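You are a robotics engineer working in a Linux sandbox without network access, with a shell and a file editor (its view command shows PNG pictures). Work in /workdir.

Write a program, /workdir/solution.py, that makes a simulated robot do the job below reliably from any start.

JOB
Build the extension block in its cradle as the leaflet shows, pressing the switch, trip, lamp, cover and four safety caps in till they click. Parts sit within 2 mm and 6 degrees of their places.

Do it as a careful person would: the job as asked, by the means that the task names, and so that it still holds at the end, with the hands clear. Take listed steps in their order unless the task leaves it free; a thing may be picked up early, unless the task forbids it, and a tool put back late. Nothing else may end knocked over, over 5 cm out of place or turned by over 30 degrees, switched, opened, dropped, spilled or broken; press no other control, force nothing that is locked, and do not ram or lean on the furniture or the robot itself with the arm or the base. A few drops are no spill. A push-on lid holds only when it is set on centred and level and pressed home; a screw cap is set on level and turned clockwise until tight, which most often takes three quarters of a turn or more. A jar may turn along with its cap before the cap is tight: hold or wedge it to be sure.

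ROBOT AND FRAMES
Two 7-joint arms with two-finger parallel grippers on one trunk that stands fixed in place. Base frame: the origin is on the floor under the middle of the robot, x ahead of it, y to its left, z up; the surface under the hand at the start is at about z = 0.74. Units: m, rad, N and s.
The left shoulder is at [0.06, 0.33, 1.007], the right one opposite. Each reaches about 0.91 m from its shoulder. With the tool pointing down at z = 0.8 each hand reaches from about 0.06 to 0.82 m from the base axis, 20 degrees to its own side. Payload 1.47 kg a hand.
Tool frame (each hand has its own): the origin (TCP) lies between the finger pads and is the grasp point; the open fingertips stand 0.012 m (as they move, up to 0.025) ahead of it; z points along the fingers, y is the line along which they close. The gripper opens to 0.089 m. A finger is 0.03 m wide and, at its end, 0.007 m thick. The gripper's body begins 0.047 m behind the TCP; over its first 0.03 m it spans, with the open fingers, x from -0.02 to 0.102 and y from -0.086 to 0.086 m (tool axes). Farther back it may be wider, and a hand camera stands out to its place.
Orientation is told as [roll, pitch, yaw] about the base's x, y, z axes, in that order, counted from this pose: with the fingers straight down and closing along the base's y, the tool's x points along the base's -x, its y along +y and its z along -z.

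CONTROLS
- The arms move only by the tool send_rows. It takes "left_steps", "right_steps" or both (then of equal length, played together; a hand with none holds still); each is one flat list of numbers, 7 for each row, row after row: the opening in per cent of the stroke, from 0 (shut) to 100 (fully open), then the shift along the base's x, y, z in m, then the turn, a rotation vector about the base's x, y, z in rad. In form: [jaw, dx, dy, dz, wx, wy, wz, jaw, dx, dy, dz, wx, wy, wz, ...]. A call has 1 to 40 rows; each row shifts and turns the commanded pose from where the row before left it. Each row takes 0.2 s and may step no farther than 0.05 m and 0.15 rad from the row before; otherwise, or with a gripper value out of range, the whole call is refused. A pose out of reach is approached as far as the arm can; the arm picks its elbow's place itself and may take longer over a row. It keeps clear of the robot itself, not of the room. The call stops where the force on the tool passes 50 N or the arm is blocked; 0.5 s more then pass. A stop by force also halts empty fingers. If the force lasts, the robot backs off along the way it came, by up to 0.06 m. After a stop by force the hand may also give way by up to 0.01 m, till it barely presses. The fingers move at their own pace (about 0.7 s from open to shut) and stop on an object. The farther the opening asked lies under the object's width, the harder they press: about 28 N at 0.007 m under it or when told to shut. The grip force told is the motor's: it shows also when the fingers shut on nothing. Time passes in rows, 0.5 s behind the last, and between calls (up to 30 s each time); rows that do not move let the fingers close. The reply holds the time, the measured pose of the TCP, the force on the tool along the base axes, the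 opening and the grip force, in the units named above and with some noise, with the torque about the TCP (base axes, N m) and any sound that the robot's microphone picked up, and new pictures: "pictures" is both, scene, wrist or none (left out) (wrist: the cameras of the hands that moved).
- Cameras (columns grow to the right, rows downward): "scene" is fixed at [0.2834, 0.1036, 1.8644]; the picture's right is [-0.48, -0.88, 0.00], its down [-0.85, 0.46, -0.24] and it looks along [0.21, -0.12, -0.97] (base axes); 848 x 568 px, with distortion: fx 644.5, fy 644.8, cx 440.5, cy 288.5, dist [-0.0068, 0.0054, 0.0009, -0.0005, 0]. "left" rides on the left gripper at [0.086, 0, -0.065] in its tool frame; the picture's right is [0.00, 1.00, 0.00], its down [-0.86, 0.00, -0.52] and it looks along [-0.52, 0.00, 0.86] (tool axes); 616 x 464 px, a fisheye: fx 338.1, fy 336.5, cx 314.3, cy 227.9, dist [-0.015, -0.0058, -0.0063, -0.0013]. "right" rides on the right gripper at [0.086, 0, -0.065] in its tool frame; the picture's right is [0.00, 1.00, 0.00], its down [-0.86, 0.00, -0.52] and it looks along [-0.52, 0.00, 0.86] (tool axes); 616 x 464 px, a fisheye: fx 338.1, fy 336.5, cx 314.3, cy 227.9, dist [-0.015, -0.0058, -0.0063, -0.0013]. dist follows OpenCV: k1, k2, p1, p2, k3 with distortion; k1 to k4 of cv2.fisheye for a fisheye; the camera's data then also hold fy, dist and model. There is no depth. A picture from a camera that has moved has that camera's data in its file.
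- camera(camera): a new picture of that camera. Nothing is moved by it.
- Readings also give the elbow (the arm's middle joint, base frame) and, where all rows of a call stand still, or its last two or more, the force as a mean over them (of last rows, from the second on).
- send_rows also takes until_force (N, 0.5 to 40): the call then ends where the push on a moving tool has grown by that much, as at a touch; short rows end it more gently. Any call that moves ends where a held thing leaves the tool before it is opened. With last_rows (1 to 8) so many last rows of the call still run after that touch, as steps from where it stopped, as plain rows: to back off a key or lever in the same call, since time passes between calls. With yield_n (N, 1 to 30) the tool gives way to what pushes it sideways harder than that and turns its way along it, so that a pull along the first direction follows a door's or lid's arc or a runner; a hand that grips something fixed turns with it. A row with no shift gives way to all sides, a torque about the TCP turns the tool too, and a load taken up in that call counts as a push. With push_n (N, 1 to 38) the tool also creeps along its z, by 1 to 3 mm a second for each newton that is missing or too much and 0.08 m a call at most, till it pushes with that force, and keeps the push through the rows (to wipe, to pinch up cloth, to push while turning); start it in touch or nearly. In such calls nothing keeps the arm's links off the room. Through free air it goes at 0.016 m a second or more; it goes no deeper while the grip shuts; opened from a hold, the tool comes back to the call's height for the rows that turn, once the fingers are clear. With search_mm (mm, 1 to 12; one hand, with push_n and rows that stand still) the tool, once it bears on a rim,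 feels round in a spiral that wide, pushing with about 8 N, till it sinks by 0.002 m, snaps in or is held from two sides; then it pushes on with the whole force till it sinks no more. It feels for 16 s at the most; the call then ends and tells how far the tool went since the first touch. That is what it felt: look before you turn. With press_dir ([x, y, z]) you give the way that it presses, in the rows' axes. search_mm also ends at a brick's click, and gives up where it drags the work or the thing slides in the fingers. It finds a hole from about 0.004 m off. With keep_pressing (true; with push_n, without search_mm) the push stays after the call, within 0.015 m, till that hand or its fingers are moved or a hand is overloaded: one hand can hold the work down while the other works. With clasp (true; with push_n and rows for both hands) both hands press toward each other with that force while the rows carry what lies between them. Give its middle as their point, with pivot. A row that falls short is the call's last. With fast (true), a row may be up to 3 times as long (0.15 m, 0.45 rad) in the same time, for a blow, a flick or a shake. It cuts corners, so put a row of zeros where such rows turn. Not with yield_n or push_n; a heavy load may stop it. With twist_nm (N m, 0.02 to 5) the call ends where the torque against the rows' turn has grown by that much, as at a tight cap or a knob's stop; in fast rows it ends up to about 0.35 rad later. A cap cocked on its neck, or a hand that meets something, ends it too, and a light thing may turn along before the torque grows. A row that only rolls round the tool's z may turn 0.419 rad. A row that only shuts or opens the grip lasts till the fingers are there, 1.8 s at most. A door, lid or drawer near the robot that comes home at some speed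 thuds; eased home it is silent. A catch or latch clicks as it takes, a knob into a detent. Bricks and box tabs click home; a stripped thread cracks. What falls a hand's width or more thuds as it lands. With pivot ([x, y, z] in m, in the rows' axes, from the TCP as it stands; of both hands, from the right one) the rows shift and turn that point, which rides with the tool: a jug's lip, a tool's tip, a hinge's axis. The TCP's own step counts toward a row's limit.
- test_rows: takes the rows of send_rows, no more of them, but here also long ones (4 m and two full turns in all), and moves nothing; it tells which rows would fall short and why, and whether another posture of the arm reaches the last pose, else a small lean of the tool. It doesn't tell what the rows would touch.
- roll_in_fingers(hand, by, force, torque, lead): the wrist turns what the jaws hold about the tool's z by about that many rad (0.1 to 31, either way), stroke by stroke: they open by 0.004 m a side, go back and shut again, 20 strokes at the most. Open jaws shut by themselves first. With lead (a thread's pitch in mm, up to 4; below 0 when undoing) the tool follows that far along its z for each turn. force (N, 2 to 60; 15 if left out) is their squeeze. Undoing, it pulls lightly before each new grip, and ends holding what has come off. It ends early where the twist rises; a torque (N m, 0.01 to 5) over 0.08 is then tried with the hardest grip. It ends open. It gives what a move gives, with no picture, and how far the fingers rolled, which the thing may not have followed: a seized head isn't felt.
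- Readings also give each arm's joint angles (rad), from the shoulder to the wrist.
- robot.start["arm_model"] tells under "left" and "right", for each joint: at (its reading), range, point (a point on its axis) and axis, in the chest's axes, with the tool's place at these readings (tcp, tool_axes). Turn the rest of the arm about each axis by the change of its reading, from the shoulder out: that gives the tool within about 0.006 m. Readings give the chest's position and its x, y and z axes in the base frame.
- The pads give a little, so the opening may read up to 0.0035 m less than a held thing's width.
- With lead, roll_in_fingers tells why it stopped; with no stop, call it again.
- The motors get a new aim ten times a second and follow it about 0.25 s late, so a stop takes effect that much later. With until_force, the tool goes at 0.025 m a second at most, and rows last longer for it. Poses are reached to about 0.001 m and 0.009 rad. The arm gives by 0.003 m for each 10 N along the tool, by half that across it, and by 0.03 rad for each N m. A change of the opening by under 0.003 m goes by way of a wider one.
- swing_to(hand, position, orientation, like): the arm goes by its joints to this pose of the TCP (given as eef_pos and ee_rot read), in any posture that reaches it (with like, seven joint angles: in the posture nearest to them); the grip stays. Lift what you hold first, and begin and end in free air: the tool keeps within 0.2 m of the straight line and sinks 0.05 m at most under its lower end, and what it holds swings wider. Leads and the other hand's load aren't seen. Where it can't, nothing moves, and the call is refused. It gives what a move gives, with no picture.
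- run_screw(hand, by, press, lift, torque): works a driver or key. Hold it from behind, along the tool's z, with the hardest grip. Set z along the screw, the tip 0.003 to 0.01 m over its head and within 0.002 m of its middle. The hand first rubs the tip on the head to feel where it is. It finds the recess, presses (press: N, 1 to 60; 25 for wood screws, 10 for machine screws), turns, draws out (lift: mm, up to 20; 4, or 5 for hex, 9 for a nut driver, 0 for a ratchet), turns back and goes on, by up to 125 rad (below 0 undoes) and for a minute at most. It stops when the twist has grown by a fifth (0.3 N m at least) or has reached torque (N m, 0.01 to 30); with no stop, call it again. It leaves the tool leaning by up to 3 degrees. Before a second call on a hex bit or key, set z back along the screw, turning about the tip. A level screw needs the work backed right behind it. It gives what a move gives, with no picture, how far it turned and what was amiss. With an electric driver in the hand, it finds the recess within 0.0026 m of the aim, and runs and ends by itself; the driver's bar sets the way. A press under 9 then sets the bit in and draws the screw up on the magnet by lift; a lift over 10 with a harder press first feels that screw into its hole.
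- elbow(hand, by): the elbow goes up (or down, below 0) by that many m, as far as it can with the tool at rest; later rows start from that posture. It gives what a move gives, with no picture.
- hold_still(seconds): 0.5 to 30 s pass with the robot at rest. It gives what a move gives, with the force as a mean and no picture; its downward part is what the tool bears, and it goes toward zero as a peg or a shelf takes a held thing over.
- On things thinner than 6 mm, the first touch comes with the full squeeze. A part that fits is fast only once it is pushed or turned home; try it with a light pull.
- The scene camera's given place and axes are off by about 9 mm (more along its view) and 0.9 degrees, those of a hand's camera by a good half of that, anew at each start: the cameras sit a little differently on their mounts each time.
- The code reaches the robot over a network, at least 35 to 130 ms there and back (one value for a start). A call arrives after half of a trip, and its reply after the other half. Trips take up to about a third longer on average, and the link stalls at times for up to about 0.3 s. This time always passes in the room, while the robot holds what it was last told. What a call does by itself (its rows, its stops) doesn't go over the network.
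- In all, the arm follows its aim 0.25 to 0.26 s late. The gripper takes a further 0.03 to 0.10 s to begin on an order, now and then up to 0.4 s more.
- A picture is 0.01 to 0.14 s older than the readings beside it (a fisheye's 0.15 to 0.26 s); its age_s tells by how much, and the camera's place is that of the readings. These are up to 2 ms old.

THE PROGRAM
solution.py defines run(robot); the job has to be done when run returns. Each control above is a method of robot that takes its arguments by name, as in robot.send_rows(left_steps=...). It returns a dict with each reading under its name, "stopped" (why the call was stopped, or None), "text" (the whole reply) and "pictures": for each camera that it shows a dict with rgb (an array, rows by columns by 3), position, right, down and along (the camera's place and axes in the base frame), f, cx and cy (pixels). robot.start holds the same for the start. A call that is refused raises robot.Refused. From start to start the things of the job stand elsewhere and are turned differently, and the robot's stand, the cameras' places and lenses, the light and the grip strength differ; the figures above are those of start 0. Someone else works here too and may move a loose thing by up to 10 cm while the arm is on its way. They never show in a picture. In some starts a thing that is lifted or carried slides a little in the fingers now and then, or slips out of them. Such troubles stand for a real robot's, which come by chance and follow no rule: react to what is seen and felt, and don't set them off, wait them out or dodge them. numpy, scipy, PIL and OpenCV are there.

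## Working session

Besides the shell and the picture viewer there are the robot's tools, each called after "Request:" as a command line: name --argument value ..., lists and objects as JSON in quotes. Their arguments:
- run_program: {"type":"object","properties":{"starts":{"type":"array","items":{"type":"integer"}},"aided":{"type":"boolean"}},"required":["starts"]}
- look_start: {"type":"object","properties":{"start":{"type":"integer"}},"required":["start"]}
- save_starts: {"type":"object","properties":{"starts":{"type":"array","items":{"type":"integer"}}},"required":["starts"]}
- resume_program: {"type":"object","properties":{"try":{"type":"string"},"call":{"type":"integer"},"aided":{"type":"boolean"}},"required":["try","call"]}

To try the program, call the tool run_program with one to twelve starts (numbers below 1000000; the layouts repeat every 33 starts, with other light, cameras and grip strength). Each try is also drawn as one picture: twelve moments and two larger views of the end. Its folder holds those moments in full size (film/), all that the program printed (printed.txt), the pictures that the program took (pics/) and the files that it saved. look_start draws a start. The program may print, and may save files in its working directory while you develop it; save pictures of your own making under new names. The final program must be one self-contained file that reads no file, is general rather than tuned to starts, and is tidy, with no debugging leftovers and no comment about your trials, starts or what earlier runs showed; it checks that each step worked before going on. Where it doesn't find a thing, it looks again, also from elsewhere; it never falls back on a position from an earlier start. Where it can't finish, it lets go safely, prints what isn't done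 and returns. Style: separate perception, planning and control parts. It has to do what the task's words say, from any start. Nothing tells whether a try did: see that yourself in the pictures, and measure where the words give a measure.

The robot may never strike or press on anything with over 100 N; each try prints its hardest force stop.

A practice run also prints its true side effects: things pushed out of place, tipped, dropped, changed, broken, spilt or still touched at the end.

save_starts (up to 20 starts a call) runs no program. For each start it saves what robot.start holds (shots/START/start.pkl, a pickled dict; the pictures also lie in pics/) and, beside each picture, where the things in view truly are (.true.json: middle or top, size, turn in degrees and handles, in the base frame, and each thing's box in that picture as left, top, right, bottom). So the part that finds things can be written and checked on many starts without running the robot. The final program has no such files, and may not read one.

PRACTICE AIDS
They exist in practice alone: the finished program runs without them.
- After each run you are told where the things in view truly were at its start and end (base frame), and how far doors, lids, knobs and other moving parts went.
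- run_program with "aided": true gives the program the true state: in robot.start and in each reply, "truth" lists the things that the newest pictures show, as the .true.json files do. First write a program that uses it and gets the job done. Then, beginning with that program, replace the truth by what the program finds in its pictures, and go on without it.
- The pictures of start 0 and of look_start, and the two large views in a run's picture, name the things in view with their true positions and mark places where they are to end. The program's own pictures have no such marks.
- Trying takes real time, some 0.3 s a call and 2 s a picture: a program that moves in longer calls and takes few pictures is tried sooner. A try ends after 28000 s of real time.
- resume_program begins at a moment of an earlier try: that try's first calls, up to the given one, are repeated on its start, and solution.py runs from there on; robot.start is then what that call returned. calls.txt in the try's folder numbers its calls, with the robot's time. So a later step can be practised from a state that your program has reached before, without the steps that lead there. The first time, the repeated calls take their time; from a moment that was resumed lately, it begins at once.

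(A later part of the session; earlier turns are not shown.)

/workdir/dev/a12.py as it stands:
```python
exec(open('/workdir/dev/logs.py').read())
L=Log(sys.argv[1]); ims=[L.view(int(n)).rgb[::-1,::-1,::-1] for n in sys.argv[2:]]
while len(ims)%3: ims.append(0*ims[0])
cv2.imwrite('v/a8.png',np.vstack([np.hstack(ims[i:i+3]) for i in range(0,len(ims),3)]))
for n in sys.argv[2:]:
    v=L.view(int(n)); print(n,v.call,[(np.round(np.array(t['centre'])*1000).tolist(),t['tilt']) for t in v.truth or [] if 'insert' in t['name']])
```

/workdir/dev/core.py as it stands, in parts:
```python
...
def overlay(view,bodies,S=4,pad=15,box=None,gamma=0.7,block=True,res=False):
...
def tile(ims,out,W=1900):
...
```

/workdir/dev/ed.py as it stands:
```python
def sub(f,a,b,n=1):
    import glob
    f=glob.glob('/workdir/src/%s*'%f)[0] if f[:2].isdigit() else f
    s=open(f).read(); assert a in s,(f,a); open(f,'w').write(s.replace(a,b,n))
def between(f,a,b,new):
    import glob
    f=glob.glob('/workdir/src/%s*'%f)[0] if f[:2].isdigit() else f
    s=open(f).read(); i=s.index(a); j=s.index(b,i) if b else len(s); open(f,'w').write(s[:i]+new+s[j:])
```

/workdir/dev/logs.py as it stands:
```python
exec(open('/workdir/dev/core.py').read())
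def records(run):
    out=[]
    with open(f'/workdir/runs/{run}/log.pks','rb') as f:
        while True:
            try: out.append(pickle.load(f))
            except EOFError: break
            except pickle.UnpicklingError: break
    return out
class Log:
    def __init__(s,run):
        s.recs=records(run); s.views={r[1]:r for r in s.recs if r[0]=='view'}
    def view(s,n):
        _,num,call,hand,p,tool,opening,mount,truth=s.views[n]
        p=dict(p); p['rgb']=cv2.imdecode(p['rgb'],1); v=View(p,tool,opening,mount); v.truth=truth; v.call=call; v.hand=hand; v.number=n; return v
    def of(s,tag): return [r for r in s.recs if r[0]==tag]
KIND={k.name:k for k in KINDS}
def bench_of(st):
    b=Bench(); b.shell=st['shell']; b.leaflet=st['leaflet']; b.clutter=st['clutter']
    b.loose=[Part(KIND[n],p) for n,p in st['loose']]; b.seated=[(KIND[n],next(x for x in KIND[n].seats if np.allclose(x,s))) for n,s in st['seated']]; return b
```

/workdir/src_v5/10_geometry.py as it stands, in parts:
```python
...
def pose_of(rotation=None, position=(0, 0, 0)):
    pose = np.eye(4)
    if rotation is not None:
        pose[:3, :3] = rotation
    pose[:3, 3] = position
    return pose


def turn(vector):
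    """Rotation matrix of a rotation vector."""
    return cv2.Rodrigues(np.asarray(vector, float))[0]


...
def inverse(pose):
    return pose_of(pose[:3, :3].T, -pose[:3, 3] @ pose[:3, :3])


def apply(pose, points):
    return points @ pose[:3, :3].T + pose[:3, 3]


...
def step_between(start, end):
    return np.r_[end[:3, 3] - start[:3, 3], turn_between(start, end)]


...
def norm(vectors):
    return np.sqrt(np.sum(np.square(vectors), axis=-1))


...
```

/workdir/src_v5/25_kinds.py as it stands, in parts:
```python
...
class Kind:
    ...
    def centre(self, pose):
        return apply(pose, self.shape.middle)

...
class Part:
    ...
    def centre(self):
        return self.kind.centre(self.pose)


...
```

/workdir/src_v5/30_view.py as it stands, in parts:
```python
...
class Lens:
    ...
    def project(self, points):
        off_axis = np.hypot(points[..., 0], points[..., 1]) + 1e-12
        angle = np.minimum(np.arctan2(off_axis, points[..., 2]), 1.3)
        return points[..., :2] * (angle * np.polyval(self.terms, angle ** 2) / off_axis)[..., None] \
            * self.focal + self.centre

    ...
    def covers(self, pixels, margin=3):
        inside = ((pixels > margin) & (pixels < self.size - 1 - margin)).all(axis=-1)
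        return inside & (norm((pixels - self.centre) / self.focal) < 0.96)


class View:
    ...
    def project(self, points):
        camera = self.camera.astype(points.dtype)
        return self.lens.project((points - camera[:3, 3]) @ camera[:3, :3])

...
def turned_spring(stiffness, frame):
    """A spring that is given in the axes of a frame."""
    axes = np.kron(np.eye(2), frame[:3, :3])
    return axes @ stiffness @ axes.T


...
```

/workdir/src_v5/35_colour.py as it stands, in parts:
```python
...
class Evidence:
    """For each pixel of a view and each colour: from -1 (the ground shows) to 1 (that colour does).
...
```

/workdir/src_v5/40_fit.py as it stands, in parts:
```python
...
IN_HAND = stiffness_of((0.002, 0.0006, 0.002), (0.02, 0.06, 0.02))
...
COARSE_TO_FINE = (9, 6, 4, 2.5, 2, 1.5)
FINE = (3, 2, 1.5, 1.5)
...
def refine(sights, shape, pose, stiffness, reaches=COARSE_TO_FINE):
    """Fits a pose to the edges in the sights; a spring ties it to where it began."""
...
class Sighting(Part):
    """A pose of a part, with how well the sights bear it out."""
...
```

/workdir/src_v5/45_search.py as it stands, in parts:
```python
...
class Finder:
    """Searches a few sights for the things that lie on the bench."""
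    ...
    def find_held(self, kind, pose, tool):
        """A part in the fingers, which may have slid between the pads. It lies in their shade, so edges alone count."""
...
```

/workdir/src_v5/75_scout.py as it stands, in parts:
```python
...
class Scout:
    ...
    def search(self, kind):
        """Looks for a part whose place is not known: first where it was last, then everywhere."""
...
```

View /workdir/v/a8.png

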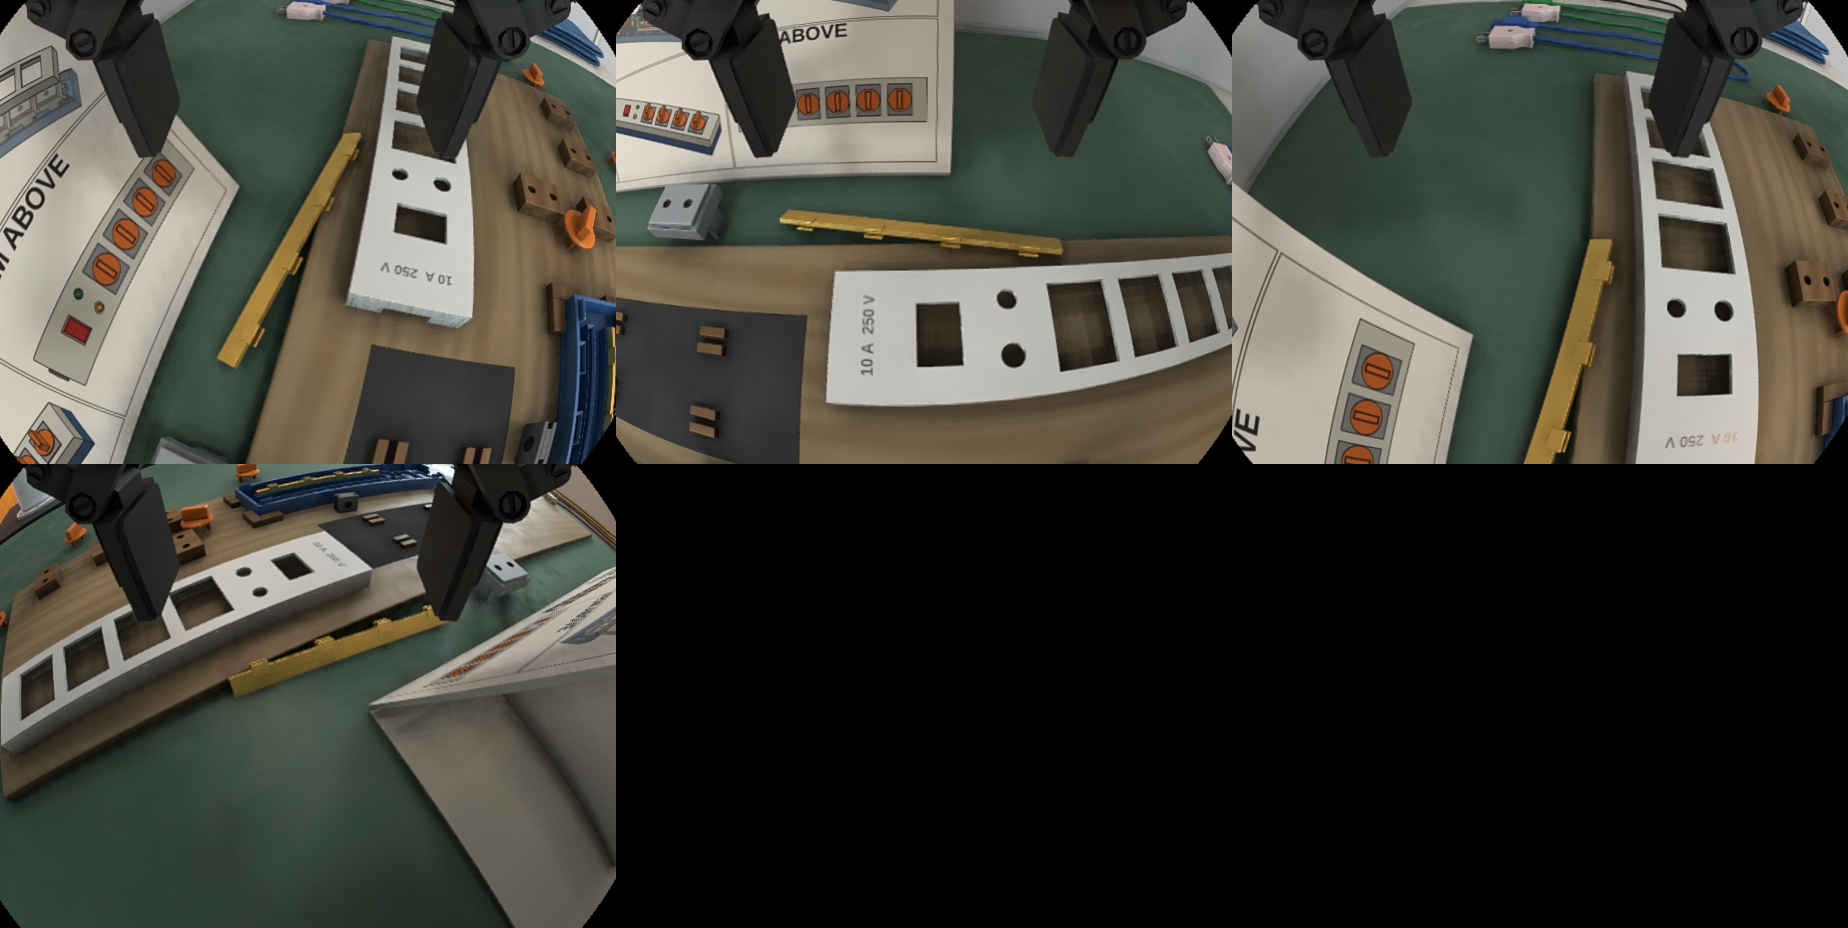

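```bash
cd /workdir; for f in runs/02[578]_*/trace.txt; do echo -n "$(basename $(dirname $f)) "; python - "$f" <<'E'
import sys,re,collections
cur=None; d=collections.OrderedDict(); other=[]
for l in open(sys.argv[1]):
    m=re.search(r'== (.*?) \[(.*?)\]',l)
    if m: cur=(m.group(1).split()[-1],m.group(2).split()[0]); d.setdefault(cur,0)
    if 'heard' in l:
        n=l.count('snap')+l.count('click')
        if n: d[cur]+=n
        else: other.append(l.split('heard')[1].strip()[:30])
print(' '.join('%s%d'%(k[0][:2],v) for k,v in d.items() if v or k[0] in ('switch','trip','lamp','cover','cap')), collections.Counter(other).most_common(), 'pressed',open(sys.argv[1]).read().count('pressed'))
E
done; grep -h heard runs/028_start44/trace.txt
```

```text
025_start0 sw1 tr1 la1 co1 ca1 ca1 ca1 ca1 [] pressed 0
025_start11 sw1 tr1 la1 co1 ca1 ca1 ca1 ca1 [] pressed 0
025_start14 sw1 tr1 la1 co1 ca1 ca1 ca1 ca1 [] pressed 0
025_start2 sw1 tr1 la1 co1 ca1 ca1 ca1 ca1 [] pressed 0
025_start3 sw1 tr1 la1 co1 ca1 ca1 ca1 ca1 [] pressed 0
025_start5 sw1 tr1 la1 co1 ca1 ca1 ca1 ca1 [] pressed 0
025_start6 sw1 tr1 la1 co1 ca1 ca1 ca1 ca1 [] pressed 0
025_start8 sw1 tr1 la1 co1 ca1 ca1 ca1 ca1 [] pressed 0
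027_start12  [] pressed 0
027_start13 sw1 tr1 la1 co1 ca1 ca1 ca1 ca1 [] pressed 0
027_start15 sw1 tr1 la1 co1 ca1 ca1 ca1 ca1 [] pressed 0
027_start16 sw1 tr1 la1 co2 ca1 ca1 ca1 ca1 [('pop', 1)] pressed 4
027_start19 sw1 tr1 la1 co1 ca1 ca1 ca1 ca1 [] pressed 0
027_start20 sw1 tr1 la1 co1 ca1 ca1 ca1 ca1 [] pressed 0
027_start24 sw1 tr1 la1 co1 ca1 ca1 ca1 ca1 [] pressed 0
027_start25 sw1 tr1 la1 co1 ca1 ca1 ca1 ca1 [] pressed 0
028_start12 sw1 tr1 la1 co1 ca1 ca1 ca1 ca1 [] pressed 0
028_start26 sw1 tr1 la1 co1 ca1 ca1 ca1 ca1 [] pressed 0
028_start27 sw1 tr1 la1 co1 ca1 ca1 ca1 ca1 [] pressed 0
028_start29 sw1 tr1 la1 co1 ca1 ca1 ca1 ca1 [] pressed 0
028_start32 sw1 tr1 la1 co1 ca1 ca1 ca1 ca1 [] pressed 0
028_start35 sw1 tr1 la1 co1 ca1 ca1 ca1 ca1 [] pressed 0
028_start40 sw1 tr1 la1 co1 ca1 ca1 ca1 ca1 [] pressed 0
028_start44 sw1 tr1 la1 co1 ca1 ca1 ca1 ca1 [] pressed 0
 127   332    heard snap
 159   425    heard snap
 187   504    heard snap
 288   746    heard snap
 309   800    heard snap
 330   852    heard snap
 354   906    heard snap
 374   946    heard snap
```

```bash
cd /workdir; ls v | head -80 | tr '\n' ' '; cat src/10_geometry* src/30_view*
```

```text
a.png a2.png a4.png a6.png a8.png a9.png b.png c.png d1.png h1.pkl h2.pkl m0.png m1.png m2.png o.txt o1.txt o2.txt r3.png rails.pkl stock_009_start0.pkl stock_009_start4.pkl stock_009_start9.pkl stock_010_start1.pkl stock_010_start10.pkl stock_010_start14.pkl stock_010_start21.pkl stock_010_start23.pkl stock_010_start26.pkl stock_010_start3.pkl stock_010_start30.pkl stock_010_start31.pkl stock_010_start7.pkl import collections
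import functools
import itertools
import math

import cv2
import numpy as np
from scipy.spatial import ConvexHull
from scipy.spatial.transform import Rotation

cv2.setNumThreads(1)

# ======================================================================================
# Geometry: poses (4 x 4 matrices) and shapes made of convex solids
# ======================================================================================

MM = 0.001
X, Y, Z = np.eye(3)


def pose_of(rotation=None, position=(0, 0, 0)):
    pose = np.eye(4)
    if rotation is not None:
        pose[:3, :3] = rotation
    pose[:3, 3] = position
    return pose


def turn(vector):
    """Rotation matrix of a rotation vector."""
    return cv2.Rodrigues(np.asarray(vector, float))[0]


def turn_between(start, end):
    """Rotation vector (outer axes) that takes the attitude of one pose to another's."""
    return Rotation.from_matrix(end[:3, :3] @ start[:3, :3].T).as_rotvec()


def inverse(pose):
    return pose_of(pose[:3, :3].T, -pose[:3, 3] @ pose[:3, :3])


def apply(pose, points):
    return points @ pose[:3, :3].T + pose[:3, 3]


def about(point, rotation):
    """The motion that turns about a point."""
    return pose_of(rotation, point - rotation @ point)


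def apply_all(poses, points):
    """The points (one set, or one for each pose) under each of many poses."""
    return points @ np.swapaxes(poses[:, :3, :3], 1, 2) + poses[:, None, :3, 3]


def turned_copies(poses, count):
    """Each pose turned about the z axis in `count` even steps."""
    return (np.array([pose_of(turn(Z * 2 * np.pi * k / count)) for k in range(count)])[:, None] @ poses).reshape(-1, 4, 4)


def backed(tools, distance):
    """Tool poses drawn back along their own z."""
    return shifted(tools, -distance * tools[..., :3, 2])


def shifted(pose, shift):
    moved = pose.copy()
    moved[..., :3, 3] += shift
    return moved


def nudged(pose, step):
    """The pose shifted by step[:3] and turned about its own origin by step[3:]."""
    return pose_of(turn(step[3:]) @ pose[:3, :3], pose[:3, 3] + step[:3])


def step_between(start, end):
    return np.r_[end[:3, 3] - start[:3, 3], turn_between(start, end)]


def line(start, goal, step):
    """Poses along a straight move, at most `step` apart and near enough in angle for a row."""
    way = step_between(start, goal)
    count = int(max(1, np.ceil(norm(way[:3]) / step), np.ceil(norm(way[3:]) / 0.13)))
    return [nudged(start, way * (k + 1) / count) for k in range(count)]


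def norm(vectors):
    return np.sqrt(np.sum(np.square(vectors), axis=-1))


def unit(vectors):
    return vectors / np.maximum(norm(vectors), 1e-12)[..., None]


def perpendicular(direction):
    return unit(np.cross(direction, np.eye(3)[np.argmin(np.abs(direction))]))


def shortest_turn(start, end):
    """Smallest rotation that takes one unit vector to another."""
    axis = np.cross(start, end)
    angle = np.arctan2(norm(axis), start @ end)
    return turn(angle * (unit(axis) if norm(axis) > 1e-9 else perpendicular(start)))


class Solid:
    """A convex solid of one colour; its corners are given in millimetres."""

    def __init__(self, colour, corners):
        self.colour = colour
        self.corners = np.asarray(corners, float) * MM
        hull = ConvexHull(self.corners)
        alike = hull.equations[:, :3] @ hull.equations[:, :3].T > 1 - 1e-7
        first, face_of = np.unique(alike.argmax(axis=1), return_inverse=True)
        self.planes = hull.equations[first]
        self.edges = [(*self.corners[np.delete(hull.simplices[a], k)], face_of[a], face_of[b])
                      for a, neighbours in enumerate(hull.neighbors)
                      for k, b in enumerate(neighbours) if face_of[a] < face_of[b]]

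    def covers(self, points):
        """Which points lie over or under the solid's bounding box."""
        return ((points[..., :2] > self.corners[:, :2].min(axis=0))
                & (points[..., :2] < self.corners[:, :2].max(axis=0))).all(axis=-1)

    def skin(self, pitch):
        """Rows of (point, normal, area), spread evenly over the faces."""
        rows = []
        for plane in self.planes:
            face = self.corners[np.abs(self.corners @ plane[:3] + plane[3]) < 1e-6]
            along = unit(face[1:] - face[0])[np.argmin(norm(face[1:] - face[0]))]
            axes = np.array([along, np.cross(plane[:3], along)])
            flat = (face - face[0]) @ axes.T
            low, size = flat.min(axis=0), np.ptp(flat, axis=0)
            counts = np.ceil(size / pitch - 0.01).astype(int).clip(1)
            grid = np.array(list(itertools.product(*[(np.arange(n) + 0.5) / n for n in counts])))
            points = face[0] + (low + grid * size) @ axes
            for point in points[(points @ self.planes[:, :3].T + self.planes[:, 3]).max(axis=1) < 1e-6]:
                rows.append([*point, *plane[:3], np.prod(size / counts)])
        return np.array(rows)


def box(colour, x, y, z, taper=(0, 0)):
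    """A box; a plain number is a centred size, a pair a range. The top may be drawn in."""
    x, y = [(-s / 2, s / 2) if np.isscalar(s) else s for s in (x, y)]
    return Solid(colour, [(x[i] + (1 - 2 * i) * k * taper[0], y[j] + (1 - 2 * j) * k * taper[1], z[k])
                          for i, j, k in itertools.product((0, 1), repeat=3)])


def rod(colour, profile, at=(0, 0), sides=20, axis="z"):
    """A round solid from (height, diameter) pairs along the z or x axis."""
    angles = (np.arange(sides) + 0.5) * 2 * np.pi / sides
    scale = 1 / (1 + np.cos(np.pi / sides))
    corners = np.array([(at[0] + d * scale * np.cos(a), at[1] + d * scale * np.sin(a), h)
                        for h, d in profile for a in angles])
    return Solid(colour, corners if axis == "z" else corners[:, [2, 0, 1]])


class Shape:
    """A union of solids, sampled along its edges and over its skin."""

    def __init__(self, solids, pitch=2.5):
        self.solids = solids
        self.pitch = pitch * MM
        self.planes = np.vstack([s.planes for s in solids])
        self.first_plane = np.cumsum([0] + [len(s.planes) for s in solids[:-1]])
        self.corners = np.vstack([s.corners for s in solids])
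        self.low, self.high = self.corners.min(axis=0), self.corners.max(axis=0)
        self.radius = norm(self.corners).max()
        self.middle, self.size = (self.low + self.high) / 2, self.high - self.low
        self.colours = sorted({s.colour for s in solids})
        self._sample_edges()
        self._sample_skin()
        self.cloud = np.vstack([self.corners, self.edge_points, self.skin_points])

    def _sample_edges(self):
        points, tangents, faces = [], [], []
        for solid, first in zip(self.solids, self.first_plane):
            for start, end, a, b in solid.edges:
                count = max(1, round(norm(end - start) / self.pitch))
                for share in (np.arange(count) + 0.5) / count:
                    points.append(start + share * (end - start))
                    tangents.append(unit(end - start))
                    faces.append((first + a, first + b))
        points, tangents, faces = np.array(points), np.array(tangents), np.array(faces)
        normals = self.planes[faces, :3]
        angles = (np.arange(24) + 0.5) * np.pi / 12
        ring = (np.cos(angles)[:, None] * normals[:, None, 0]
                + np.sin(angles)[:, None] * np.cross(tangents, normals[:, 0])[:, None])
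        free = np.array([self.distance(points + 0.05 * MM * ring[:, k]) > 0 for k in range(len(angles))]).T
        crease = (free.sum(axis=1) >= 3) & (free.sum(axis=1) != len(angles) // 2)
        smooth = np.sum(normals[:, 0] * normals[:, 1], axis=1) > 0.84
        keep = crease | (smooth & (free.sum(axis=1) >= len(angles) // 2))
        self.edge_points, self.edge_tangents, self.edge_faces = points[keep], tangents[keep], faces[keep]
        self.edge_normals, self.edge_smooth = normals[keep], smooth[keep]
        self.edge_outward = unit(np.sum(ring * free[..., None], axis=1))[keep]

    def _sample_skin(self):
        skins = [s.skin(self.pitch) for s in self.solids]
        colours = np.concatenate([[s.colour] * len(skin) for s, skin in zip(self.solids, skins)])
        skin = np.vstack(skins)
        keep = self.distance(skin[:, :3] + 0.02 * MM * skin[:, 3:6]) > 0
        self.skin_points, self.skin_normals, self.skin_areas = skin[keep, :3], skin[keep, 3:6], skin[keep, 6]
        self.skin_colours = colours[keep]

    def distance(self, points):
        """Signed distance of points from the shape (never too large)."""
        heights = points @ self.planes[:, :3].T + self.planes[:, 3]
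        return np.maximum.reduceat(heights, self.first_plane, axis=1).min(axis=1)

    def crosses(self, eye, points, until=1.0):
        """Whether the line from the eye to each point (`until` times as far) meets the shape."""
        height = (self.planes[:, :3] @ eye + self.planes[:, 3]).astype(np.float32)
        rate = (points - eye).astype(np.float32) @ self.planes[:, :3].T.astype(np.float32)
        rate[rate == 0] = 1e-12
        share = -height / rate
        enters = np.maximum.reduceat(np.where(rate < 0, share, 0), self.first_plane, axis=1)
        leaves = np.minimum.reduceat(np.where(rate > 0, share, until), self.first_plane, axis=1)
        return (np.maximum(enters, 0) < np.minimum(leaves, until)).any(axis=1)


# ======================================================================================
# Perception: pictures, and fitting shapes to their edges
# ======================================================================================

NOMINAL_MOUNT = pose_of(turn([-0.4257, -0.4255, 1.5276]), (0.0863, 0, -0.0646))


def sample(image, pixels):
    """Bilinear samples of an image at an array of (column, row) places."""
    flat = pixels.reshape(-1, 2).astype(np.float32)
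    count = len(flat)
    flat = np.resize(flat, (count // 1024 + 1, 1024, 2))
    values = cv2.remap(image, flat, None, cv2.INTER_LINEAR, borderMode=cv2.BORDER_REPLICATE)
    return values.reshape(-1, *image.shape[2:])[:count].reshape(*pixels.shape[:-1], *image.shape[2:])


class Lens:
    """The equidistant fisheye model of a hand camera."""

    def __init__(self, picture):
        self.focal = np.array([picture["f"], picture.get("fy", picture["f"])], np.float32)
        self.centre = np.array([picture["cx"], picture["cy"]], np.float32)
        self.terms = np.array([*picture["dist"][3::-1], 1.0], np.float32)
        self.size = np.array(picture["rgb"].shape[1::-1])

    def project(self, points):
        off_axis = np.hypot(points[..., 0], points[..., 1]) + 1e-12
        angle = np.minimum(np.arctan2(off_axis, points[..., 2]), 1.3)
        return points[..., :2] * (angle * np.polyval(self.terms, angle ** 2) / off_axis)[..., None] \
            * self.focal + self.centre

    def rays(self, pixels):
        flat = (pixels - self.centre) / self.focal
        bent = norm(flat) + 1e-12
        angle = bent
        for _ in range(6):
            angle = bent / np.polyval(self.terms, angle ** 2)
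        return np.concatenate([flat * (np.sin(angle) / bent)[..., None], np.cos(angle)[..., None]], axis=-1)

    def covers(self, pixels, margin=3):
        inside = ((pixels > margin) & (pixels < self.size - 1 - margin)).all(axis=-1)
        return inside & (norm((pixels - self.centre) / self.focal) < 0.96)


class View:
    """One picture of a hand camera, with the tool's pose and opening at that moment."""

    def __init__(self, picture, tool, opening, mount):
        self.lens = Lens(picture)
        self.rgb = np.asarray(picture["rgb"], np.uint8)
        self.smooth = cv2.GaussianBlur(np.log(self.rgb + np.float32(20)), (0, 0), 0.6)
        self.tool, self.opening = tool, opening
        self.set_mount(mount)

    def set_mount(self, mount):
        self.camera = self.tool @ mount
        self.eye = self.camera[:3, 3]

    def project(self, points):
        camera = self.camera.astype(points.dtype)
        return self.lens.project((points - camera[:3, 3]) @ camera[:3, :3])

    def rays(self, pixels):
        return self.lens.rays(pixels) @ self.camera[:3, :3].T

    def on_level(self, rays, height):
        """Where rays meet a level plane."""
        return self.eye + rays * ((height - self.eye[2]) / np.minimum(rays[..., 2:], -1e-3))

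    def fingers(self):
        return [(FINGER, self.tool @ pose) for pose in finger_poses(self.opening)]

    def hidden(self, points, blockers):
        """Which points lie behind one of the (shape, pose) blockers."""
        hidden = np.zeros(len(points), bool)
        sights = unit(points - self.eye)
        for shape, pose in blockers:
            towards = apply(pose, shape.middle) - self.eye
            near = np.flatnonzero((sights @ towards) ** 2 > towards @ towards - shape.size @ shape.size / 4)
            if len(near):
                back = inverse(pose)
                hidden[near] |= shape.crosses(apply(back, self.eye), apply(back, points[near]))
        return hidden


class Edges:
    """The edges of a posed shape that one view shows, and how far the picture's edges lie off."""

    def __init__(self, view, shape, pose, blockers=(), outline_only=False):
        self.view, self.shape = view, shape
        eye = apply(inverse(pose), view.eye)
        sights = unit(eye - shape.edge_points)
        facing = np.einsum("nkj,nj->nk", shape.edge_normals, sights) > 0
        rim = facing[:, 0] != facing[:, 1]
        keep = rim if outline_only else np.where(shape.edge_smooth, rim, facing.any(axis=1))
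        keep = keep & (norm(np.cross(sights, shape.edge_tangents)) > 0.3)
        keep &= view.lens.covers(view.project(apply(pose, shape.edge_points)))
        index = np.flatnonzero(keep)
        if outline_only:
            aside = unit(np.cross(sights[index], shape.edge_tangents[index]))
            aside *= np.sign(np.sum(aside * shape.edge_normals[index].sum(axis=1), axis=1))[:, None]
            index = index[~shape.crosses(eye, shape.edge_points[index] + 0.6 * MM * aside, until=9.0)]
        else:
            index = index[~shape.crosses(eye, shape.edge_points[index] + 0.1 * MM * shape.edge_outward[index])]
        self.index = index[~view.hidden(apply(pose, shape.edge_points[index]), blockers)]

    def keep(self, wanted):
        self.index = self.index[wanted]

    def locate(self, pose):
        """Places the edges in the picture. `rates` tells pixels outward per metre of shift."""
        shape, index, view = self.shape, self.index, self.view
        self.points = apply(pose, shape.edge_points[index])
        pixels = view.project(self.points + 1e-4 * np.vstack([np.zeros(3), np.eye(3)])[:, None])
        self.pixels = pixels[0]
        slopes = (pixels[1:] - pixels[0]) / 1e-4
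        self.along = unit(np.einsum("jnk,nj->nk", slopes, shape.edge_tangents[index] @ pose[:3, :3].T))
        across = self.along[:, ::-1] * (1, -1)
        rates = np.einsum("jnk,nk->nj", slopes, across)
        outward = shape.edge_normals[index].sum(axis=1) @ pose[:3, :3].T
        signs = np.where(np.sum(rates * outward, axis=1) < 0, -1.0, 1.0)[:, None]
        self.across, self.rates = across * signs, rates * signs

    def _profiles(self, image, offsets):
        lines = self.pixels[:, None] + offsets[:, None] * self.across[:, None]
        sides = np.array([-1.2, 0, 1.2])[:, None, None, None] * self.along[:, None]
        return sample(image, lines + sides).mean(axis=0)

    def match_outline(self, likeness, reach):
        """Finds where a map of the shape's colours falls off, within `reach` pixels."""
        band = 4
        offsets = np.arange(-reach - band, reach + band + 1.0)
        sums = np.cumsum(self._profiles(likeness, offsets), axis=1)
        inside = (sums[:, band:-band] - sums[:, :-2 * band]) / band
        outside = (sums[:, 2 * band:] - sums[:, band:-band]) / band
        places = offsets[band:-band] + 0.5
        self._choose(np.maximum(inside - outside, 0), places, reach)
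        self.weights = np.clip((self.strengths - 0.15) / 0.4, 0, 1)

    def match_contrast(self, reach):
        """Finds the nearest clear change of colour, within `reach` pixels."""
        offsets = np.arange(-reach - 1, reach + 1.01, 0.5)
        profiles = self._profiles(self.view.smooth, offsets)
        self._choose(norm(profiles[:, 2:] - profiles[:, :-2]), offsets[1:-1], 0.8 * reach)
        self.weights = np.clip((self.strengths - 0.015) / 0.06, 0, 1)

    def _choose(self, response, places, spread):
        middle = response[:, 1:-1]
        peaks = (middle >= response[:, :-2]) & (middle > response[:, 2:])
        best = np.argmax(peaks * np.sqrt(middle) * np.exp(-0.5 * (places[1:-1] / spread) ** 2), axis=1)
        rows = np.arange(len(best))
        before, peak, after = (response[rows, best + k] for k in range(3))
        bend = np.minimum(before - 2 * peak + after, -1e-9)
        self.misses = places[best + 1] + (places[1] - places[0]) * np.clip(0.5 * (before - after) / bend, -1, 1)
        self.strengths = peak * peaks[rows, best]

    def found(self, tolerance):
        """For each edge point, from 0 to 1: how surely the picture shows it in place."""
        return self.weights * np.exp(-(self.misses / tolerance) ** 2)

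    def slopes(self, centre):
        """Change of each edge's place per shift of the shape and turn about the centre."""
        return np.hstack([self.rates, np.cross(self.points - centre, self.rates)])


def robust_solve(slopes, misses, weights, scale, stiffness, pull=0.0):
    """Least squares that ignores outliers, with a spring of that stiffness towards `pull`."""
    step = np.zeros(slopes.shape[1])
    spring = stiffness @ (step + pull)
    for width in (3 * scale, 1.5 * scale, scale, scale):
        share = weights / (1 + ((misses - slopes @ step) / width) ** 2) ** 2 / scale ** 2
        step = np.linalg.solve(slopes.T @ (slopes * share[:, None]) + stiffness, slopes.T @ (share * misses) + spring)
    return step


def turned_spring(stiffness, frame):
    """A spring that is given in the axes of a frame."""
    axes = np.kron(np.eye(2), frame[:3, :3])
    return axes @ stiffness @ axes.T


def stiffness_of(shift, angle):
    """Spring for a pose that is known to about that shift and angle (numbers or triples)."""
    return np.diag(1 / np.r_[np.broadcast_to(shift, 3), np.broadcast_to(angle, 3)] ** 2)
```

```bash
cd /workdir; grep -B12 -A22 "pop" runs/027_start16/trace.txt | cut -c1-170; grep -l pop runs/0[12]*/trace.txt
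```

```text
 311   783   seized w57.9/58.4 miss [0.8 0.2 1.5]
 314   792   held [94] [3.3 0.5 2.6] [-0.6 -0.9 -0.3] f0.65 r0.62 s0.55 err[-0.8 -3.7  0.9] tilt 1/0 prior err[-0.3 -0.4  3.5] tilt 0/0
 314   792   block [94] [-0.1 -0.3] yaw -0.9 n 61 share 0.58
 316   796   sink 5 left 8.2 [-0.7  0.4]
 317   798   sink 10 left 8.5 [0.1 0.8]
 319   801   sink 5 left 8.4 [ 0.5 -1. ]
 320   803   sink 10 left 8.1 [ 0.8 -0.9]
 322   805   sink 5 left 8.3 [-1.8 -0.9]
 323   806   sink 10 left 8.0 [-1.4 -0.9]
 325   808   sink 5 left 8.1 [-1.3 -0.3]
 326   810   sink 10 left 8.2 [-0.7  0.4]
 328   812   sink 5 left 5.8 [ 0.2 -2.7]
 329   814    heard pop
 329   814   sink 10 left 5.7 [ 0.3 -2.2]
 330   815   pushed False [ 0.3 -1.9 17.8] F [-0.5  0.2 -1. ]
 332   817   held [95] [-0.  -0.   0.1] [-0.6 -2.2 -0.1] f0.64 r0.63 s0.54 err[-0.2 -3.3  0.3] tilt 2/1 prior err[-0.2 -3.3  0.3] tilt 0/1
 332   817   block [95] [0.1 0.5] yaw -0.3 n 67 share 0.56
 334   822   sink 5 left 7.8 [-0.1 -1.6]
 335   823   sink 10 left 6.6 [ 0.4 -1.8]
 337   826   sink 5 left 7.7 [ 0.7 -0.7]
 338   827   sink 10 left 7.6 [ 1.1 -0.8]
 340   830    heard snap
 340   830   sink 5 left 2.1 [-1.1 -2.8]
 341   831   pushed True [-1.  -2.8  2. ] F [ 0.4 -3.   4.1]
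 345   836   block [96] [-0.4  0.8] yaw -2.9 n 312 share 0.75
 345   836   seat [96] [-0.2  0.   0.5] 0.2 deg f0.76 r0.54 s0.82 true err[ 0.1  0.3 -1. ] tilt 0/0
 346   843   unwind right [ 2.2  0.6 -2.8  2.5  0.2  1.2 -2.7]
 348   850    !! swing_to None []
 348   850   unwound right [ 0.1 -0.1 -0.   2.2 -0.   1.   0.1]
 351   866   sink 16 left 1.6 [-0.3 -0. ]
 352   867   pressed switch False
 354   871    heard snap
 354   871   sink 16 left 1.4 [-0.4  0.4]
 355   872   pressed trip True
 357   877   sink 16 left 1.2 [0.7 0.2]
runs/014_start6/trace.txt
runs/020_start18/trace.txt
runs/020_start28/trace.txt
runs/020_start31/trace.txt
runs/027_start16/trace.txt
```

```bash
cd /workdir; python - <<'E'
exec(open('/workdir/dev/logs.py').read())
L=Log('028_start44')
# views which show the leaflet best and the switch best
b=bench_of(L.of('survey')[0][1])
best=[]
for n in L.views:
    v=L.view(n); c=apply(b.leaflet,np.array([[0,0.07,0.13],[-0.2,0.07,0.13],[0.2,0.07,0.13],[0,0.14,0.25]]))
    best.append((v.lens.covers(v.project(c)).sum(),-norm(c[0]-v.eye),n))
print(sorted(best)[-5:])
E
ls runs/028_start44 runs/028_start44/film | head -40
```

```text
[(np.int64(1), np.float64(-0.41695955965534504), 12), (np.int64(1), np.float64(-0.3978728172069215), 2), (np.int64(1), np.float64(-0.23972823500936338), 25), (np.int64(2), np.float64(-0.3641364335049092), 3), (np.int64(2), np.float64(-0.32848483527884176), 24)]
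runs/028_start44:
calls.txt
film
film.png
log.pks
pics
printed.txt
solution.py
trace.txt

runs/028_start44/film:
00_0s.png
01_40s.png
02_64s.png
03_130s.png
04_164s.png
05_233s.png
06_290s.png
07_410s.png
08_510s.png
09_705s.png
10_828s.png
11_956s.png
```

```bash
cd /workdir; python - <<'E'
import glob,re,collections,numpy as np
np.set_printoptions(precision=1,suppress=True,linewidth=200)
D=collections.defaultdict(list)
for f in sorted(glob.glob('runs/02[0578]_*/trace.txt')):
    if '027_start12' in f: continue
    cur=None
    for l in open(f):
        m=re.search(r'== (.*?) \[',l)
        if m: cur=m.group(1)
        m=re.search(r'held \[(\d+)\] (\[.*?\]) (\[.*?\]).*? err\[(.*?)\].*prior err\[(.*?)\]',l)
        if m:
            a=np.array(m.group(4).split(),float); b=np.array(m.group(5).split(),float)
            D[cur].append((a,b))
            if np.hypot(*a[:2])>1.8 or np.linalg.norm(b)>2.5: print(f[5:-10],cur,m.group(1),m.group(2),m.group(3),'err',a,'prior',b)
for k,v in D.items():
    a=np.array([x[0] for x in v]); b=np.array([x[1] for x in v]); print(k,len(v),'xy rms %.2f prior %.2f'%(np.sqrt(np.mean(np.sum(a[:,:2]**2,1))),np.sqrt(np.mean(np.sum(b[:,:2]**2,1)))))
E
grep -c "pushed False" runs/02[0578]_*/trace.txt | grep -v ":0"; for f in runs/02[578]_*/trace.txt; do awk -v f=$f '/==/{cur=$4" "$5; n=0} /sink/{n++} /pushed/{if(n>1) print f,cur,n,$4; n=0}' $f; done | grep -v 027_start12
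```

```text
025_start14 switch 49 [-1.3 -0.1  5.4] [ 0.2 -1.7 -0.2] err [ 1.2  0.2 -1.2] prior [-0.1  0.3  4.3]
025_start14 outlet insert 79 [-0.7  0.1  4. ] [ 0.1  3.5 -0.1] err [ 0.2 -0.3 -1.4] prior [0.3 0.1 2.7]
025_start2 outlet insert 70 [-0.4  0.1  0.4] [ 0.1 -1.3  0.1] err [ 0.1  2.2 -0.1] prior [0.2 1.7 0.1]
025_start3 safety cap 95 [ 0.1 -0.   4.2] [-0.   2.7 -0.1] err [ 0.4 -0.  -1. ] prior [ 0.4 -1.2  3.1]
025_start8 switch 44 [0.5 0.  4.1] [ 0. -0. -0.] err [ 0.4  0.8 -0.8] prior [0.4 0.2 3.2]
025_start8 cover 83 [0.3 0.5 6.3] [-0.9 -0.6 -0.3] err [-0.6  0.2  0.2] prior [-0.1  0.5  6.5]
027_start15 outlet insert 69 [-1.5  0.1  3.9] [0.1 2.9 0.1] err [-0.1  0.3 -0.4] prior [0.1 1.  3.7]
027_start16 cover 94 [3.3 0.5 2.6] [-0.6 -0.9 -0.3] err [-0.8 -3.7  0.9] prior [-0.3 -0.4  3.5]
027_start16 cover 95 [-0.  -0.   0.1] [-0.6 -2.2 -0.1] err [-0.2 -3.3  0.3] prior [-0.2 -3.3  0.3]
027_start16 safety cap 105 [-1.9 -0.   4.8] [ 0.1 -0.9  0.1] err [-0.3  0.5 -1.5] prior [0.3 0.5 3.6]
028_start32 outlet insert 72 [-0.2 -0.1  4.8] [ 0.1 -1.7 -0. ] err [ 0.2 -0.5 -0.6] prior [0.3 1.  4. ]
028_start35 outlet insert 76 [0.7 0.1 4.4] [-0.1  3.6 -0. ] err [-0.2  0.5 -0.9] prior [-0.2  2.3  3.2]
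028_start40 terminal block 37 [-0.1 -0.   4.2] [ 0.  -2.3  0.1] err [ 0.1  0.6 -0.5] prior [0.1 1.6 3.5]
contact rail 59 xy rms 0.55 prior 0.52
terminal block 30 xy rms 0.60 prior 0.53
cord entry 29 xy rms 0.54 prior 0.50
switch 29 xy rms 0.87 prior 0.42
trip 30 xy rms 0.67 prior 0.47
lamp 30 xy rms 0.52 prior 0.50
outlet insert 124 xy rms 0.59 prior 0.60
cover 31 xy rms 1.01 prior 0.76
safety cap 116 xy rms 0.72 prior 0.61
runs/020_start31/trace.txt:1
runs/025_start5/trace.txt:2
runs/027_start12/trace.txt:2
runs/027_start16/trace.txt:1
runs/025_start11/trace.txt cord entry 2 True
runs/025_start3/trace.txt cord entry 2 True
runs/025_start5/trace.txt outlet insert 10 False
runs/025_start5/trace.txt outlet insert 18 False
runs/025_start5/trace.txt cover [0. 2 True
runs/025_start6/trace.txt cord entry 5 True
runs/025_start8/trace.txt contact rail 2 True
runs/027_start13/trace.txt cord entry 2 True
runs/027_start16/trace.txt cord entry 2 True
runs/027_start16/trace.txt cover [0. 10 False
runs/027_start16/trace.txt cover [0. 5 True
runs/027_start20/trace.txt cord entry 2 True
runs/027_start24/trace.txt outlet insert 2 True
runs/027_start25/trace.txt contact rail 2 True
runs/027_start25/trace.txt outlet insert 5 True
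runs/028_start27/trace.txt outlet insert 2 True
runs/028_start27/trace.txt cover [0. 3 True
runs/028_start32/trace.txt cord entry 2 True
runs/028_start32/trace.txt outlet insert 2 True
runs/028_start35/trace.txt contact rail 2 True
runs/028_start35/trace.txt cord entry 2 True
runs/028_start44/trace.txt cord entry 2 True
runs/028_start44/trace.txt outlet insert 2 True
```

```bash
cd /workdir; python dev/a12.py 027_start16 94 95 96 >/dev/null
```

```text
(no output)
```

View /workdir/v/a8.png

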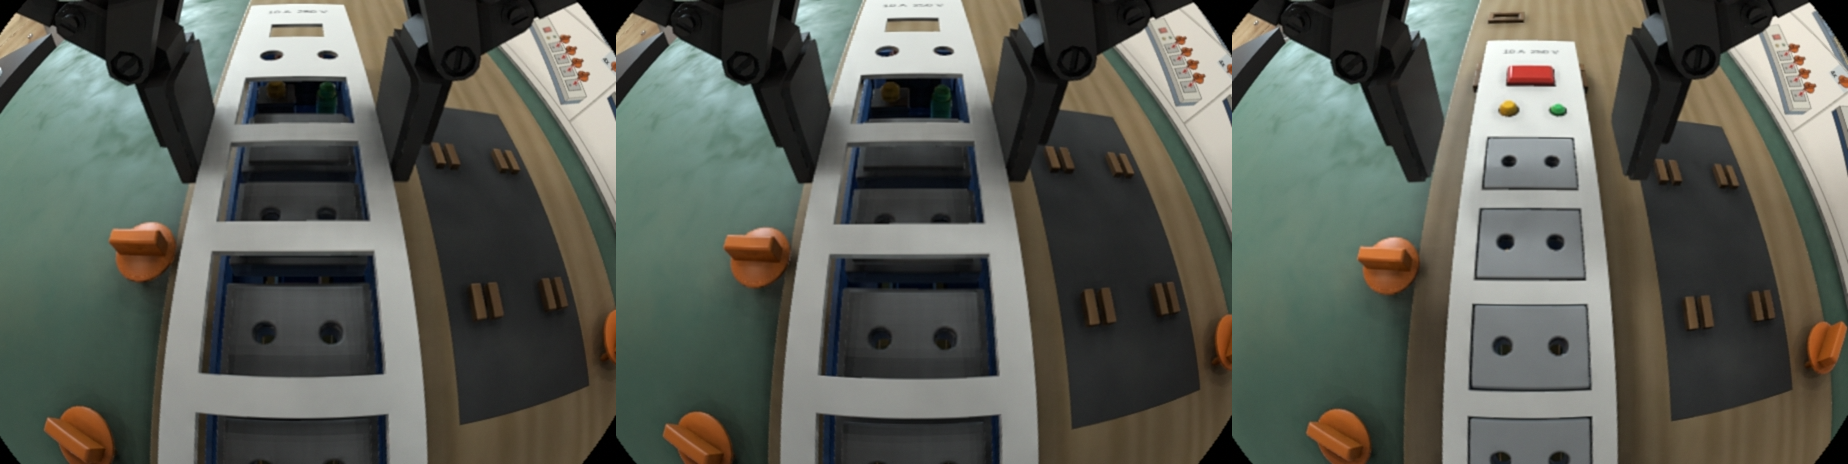

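```bash
cd /workdir; cat > dev/h5.py <<'E'
exec(open('/workdir/dev/logs.py').read())
np.set_printoptions(precision=1, suppress=True, linewidth=200); np.seterr(all='ignore')
run,num=sys.argv[1],int(sys.argv[2]); L=Log(run)
r=[r for r in L.of('held') if r[1]==[num]][0]; _,nums,name,pose,tool,res,st=r; kind=KIND[name]
v=L.view(num); f=Finder([Evidence(v,st['shell'])],st['shell'])
spring = turned_spring(IN_HAND, tool)
def d(p): 
    s=step_between(*[inverse(tool)@q@pose_of(position=kind.shape.middle) for q in (pose,p)]); return s[:3]*1000,np.degrees(s[3:])
slides = [(0, 0, 0), *(np.vstack([np.eye(3), -np.eye(3)]) * (0.005, 0.005, 0.25)),(0,0.0035,0),(0,0.0025,0)]
for x,z,a in slides:
    start=tool @ pose_of(turn(Y * a), (x, 0, z)) @ inverse(tool) @ pose
    for reaches in (COARSE_TO_FINE,FINE):
        s=Sighting(f.sights,kind,refine(f.sights,kind.shape,start,spring,reaches)); print((x,z,a),len(reaches),*d(s.pose),'edges %.0f r%.2f s%.2f'%(s.edges,s.rim,s.sharp))
best=Sighting(f.sights,kind,refine(f.sights,kind.shape,tool @ pose_of(None,(0,0,0.0035)) @ inverse(tool) @ pose,spring,FINE))
tile([overlay(v,[(kind.shape,p)],S=2,box=(150,0,460,464)) for p in (res,best.pose)],'v/a8.png')
E
python dev/h5.py 027_start16 94
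```

```text
(0, 0, 0) 6 [0.  0.6 2.5] [-0.4 -0.8 -0.3] edges 60235 r0.59 s0.55
(0, 0, 0) 4 [-0.4  0.7  0.9] [-0.4  0.3 -0.2] edges 45838 r0.40 s0.41
(np.float64(0.005), np.float64(0.0), np.float64(0.0)) 6 [3.3 0.5 2.6] [-0.6 -0.9 -0.3] edges 62074 r0.62 s0.55
(np.float64(0.005), np.float64(0.0), np.float64(0.0)) 4 [4.8 0.7 1. ] [-0.8  0.3 -0.1] edges 50554 r0.43 s0.47
(np.float64(0.0), np.float64(0.005), np.float64(0.0)) 6 [0.5 0.5 2.8] [-0.1 -0.9 -0.3] edges 59320 r0.59 s0.54
(np.float64(0.0), np.float64(0.005), np.float64(0.0)) 4 [0.1 0.  4.1] [0.1 0.1 0.1] edges 74013 r0.54 s0.73
(np.float64(0.0), np.float64(0.0), np.float64(0.25)) 6 [ 4.7 -0.1 -1.4] [ 0.2 12.1  1.1] edges 12771 r0.06 s0.13
(np.float64(0.0), np.float64(0.0), np.float64(0.25)) 4 [ 4.2  0.1 -0.6] [-0.3 14.1  0. ] edges 12096 r0.02 s0.15
(np.float64(-0.005), np.float64(-0.0), np.float64(-0.0)) 6 [-3.6  0.5  2.6] [-0.5 -0.9 -0.3] edges 53665 r0.58 s0.45
(np.float64(-0.005), np.float64(-0.0), np.float64(-0.0)) 4 [-5.8  0.6  0.7] [-0.1  0.4 -0.2] edges 38384 r0.33 s0.35
(np.float64(-0.0), np.float64(-0.005), np.float64(-0.0)) 6 [-0.4  0.6  0.7] [-0.4  0.4 -0.2] edges 43279 r0.37 s0.39
(np.float64(-0.0), np.float64(-0.005), np.float64(-0.0)) 4 [-0.4 -0.  -4.8] [0.2 0.2 0.2] edges 11116 r0.03 s0.13
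(np.float64(-0.0), np.float64(-0.0), np.float64(-0.25)) 6 [-3.7 -0.2 -1.3] [ -0.2 -11.3  -0.6] edges 11627 r0.08 s0.14
(np.float64(-0.0), np.float64(-0.0), np.float64(-0.25)) 4 [-4.5  0.  -0.5] [ -0.1 -13.9   0.1] edges 9238 r0.03 s0.14
(0, 0.0035, 0) 6 [0.  0.5 2.6] [-0.5 -0.8 -0.3] edges 60521 r0.60 s0.55
(0, 0.0035, 0) 4 [-0.4  0.   4.2] [-0.   0.1  0.1] edges 76006 r0.54 s0.75
(0, 0.0025, 0) 6 [0.  0.5 2.6] [-0.5 -0.8 -0.3] edges 60290 r0.60 s0.55
(0, 0.0025, 0) 4 [-0.4  0.   4.1] [-0.   0.1  0.1] edges 76104 r0.54 s0.76
```

```bash
cd /workdir; cat > /tmp/e2.py <<'E'
exec(open('/workdir/dev/ed.py').read())
between('45','    def find_held(self','    def _hide_behind','''    def find_held(self, kind, pose, tool):
        """A part in the fingers, which may have slid between the pads. It lies in their shade, so edges alone count."""
        def fitted(slide, reaches):
            start = tool @ pose_of(turn(Y * slide[2]), (slide[0], 0, slide[1])) @ inverse(tool) @ pose
            return Sighting(self.sights, kind, refine(self.sights, kind.shape, start, turned_spring(IN_HAND, tool), reaches))

        unmoved = fitted((0, 0, 0), FINE)
        slides = [(0, 0, 0), *(np.vstack([np.eye(3), -np.eye(3)]) * (0.005, 0.005, 0.25))]
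        slid = [fitted(slide, COARSE_TO_FINE) for slide in slides] + [fitted((0, drop, 0), FINE) for drop in (0.0025, 0.0045, 0.0065)]
        best = max(slid, key=lambda sighting: sighting.edges)
        return best if best.edges > 1.2 * unmoved.edges else unmoved

''')
E
python /tmp/e2.py
cat > dev/h6.py <<'E'
exec(open('/workdir/dev/logs.py').read())
np.set_printoptions(precision=1, suppress=True, linewidth=200); np.seterr(all='ignore')
KEY={'contact rail':'rail','terminal block':'terminal','cord entry':'entry','switch':'switch','trip':'trip','lamp':'lamp','outlet insert':'insert','cover':'cover','safety cap':'safety cap'}
N=0
for run in sys.argv[1:]:
    L=Log(run)
    for _,nums,name,pose,tool,res,st in L.of('held'):
        if len(nums)>1: continue
        kind=KIND[name]; v=L.view(nums[0]); f=Finder([Evidence(v,st['shell'])],st['shell']); s=f.find_held(kind,pose,tool); N+=1
        if norm(apply(s.pose,kind.shape.corners)-apply(res,kind.shape.corners)).max()>0.0004:
            ts=[t for t in v.truth if KEY[name] in t['name']]; t=min(ts,key=lambda t:norm(kind.centre(pose)-t['centre'])) if ts else dict(centre=0)
            print(run,nums,name,'prior',(kind.centre(pose)-t['centre'])*1000,'old',(kind.centre(res)-t['centre'])*1000,'new',(s.centre-t['centre'])*1000,flush=True)
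print(N)
E
R=($(cd runs; ls -d 02[578]_* | grep -v 027_start12)); (python dev/h6.py ${R[@]:0:12} > /tmp/o1 & python dev/h6.py ${R[@]:12} > /tmp/o2; wait); cat /tmp/o1 /tmp/o2
```

```text
025_start14 [49] switch prior [-0.1  0.3  4.3] old [ 1.2  0.2 -1.2] new [ 1.6  0.2 -1.7]
025_start2 [109] safety cap prior [-0.5 -0.3 -0.2] old [-0.  -0.2 -0.6] new [-1.  -0.1 -1.8]
025_start8 [44] switch prior [0.4 0.2 3.2] old [ 0.4  0.8 -0.8] new [ 0.4 -0.2  0.3]
025_start8 [83] cover prior [-0.1  0.5  6.5] old [-0.6  0.2  0.2] new [-0.2  0.6 -1.3]
027_start16 [94] cover prior [-0.3 -0.4  3.5] old [-0.8 -3.7  0.9] new [-0.3 -0.  -0.6]
200
028_start35 [100] safety cap prior [-0.6  0.  -0.8] old [-0.5  0.2 -1. ] new [-0.6  0.2 -1.9]
028_start40 [37] terminal block prior [0.1 1.6 3.5] old [ 0.1  0.6 -0.5] new [ 0.2  0.4 -0.1]
178
```

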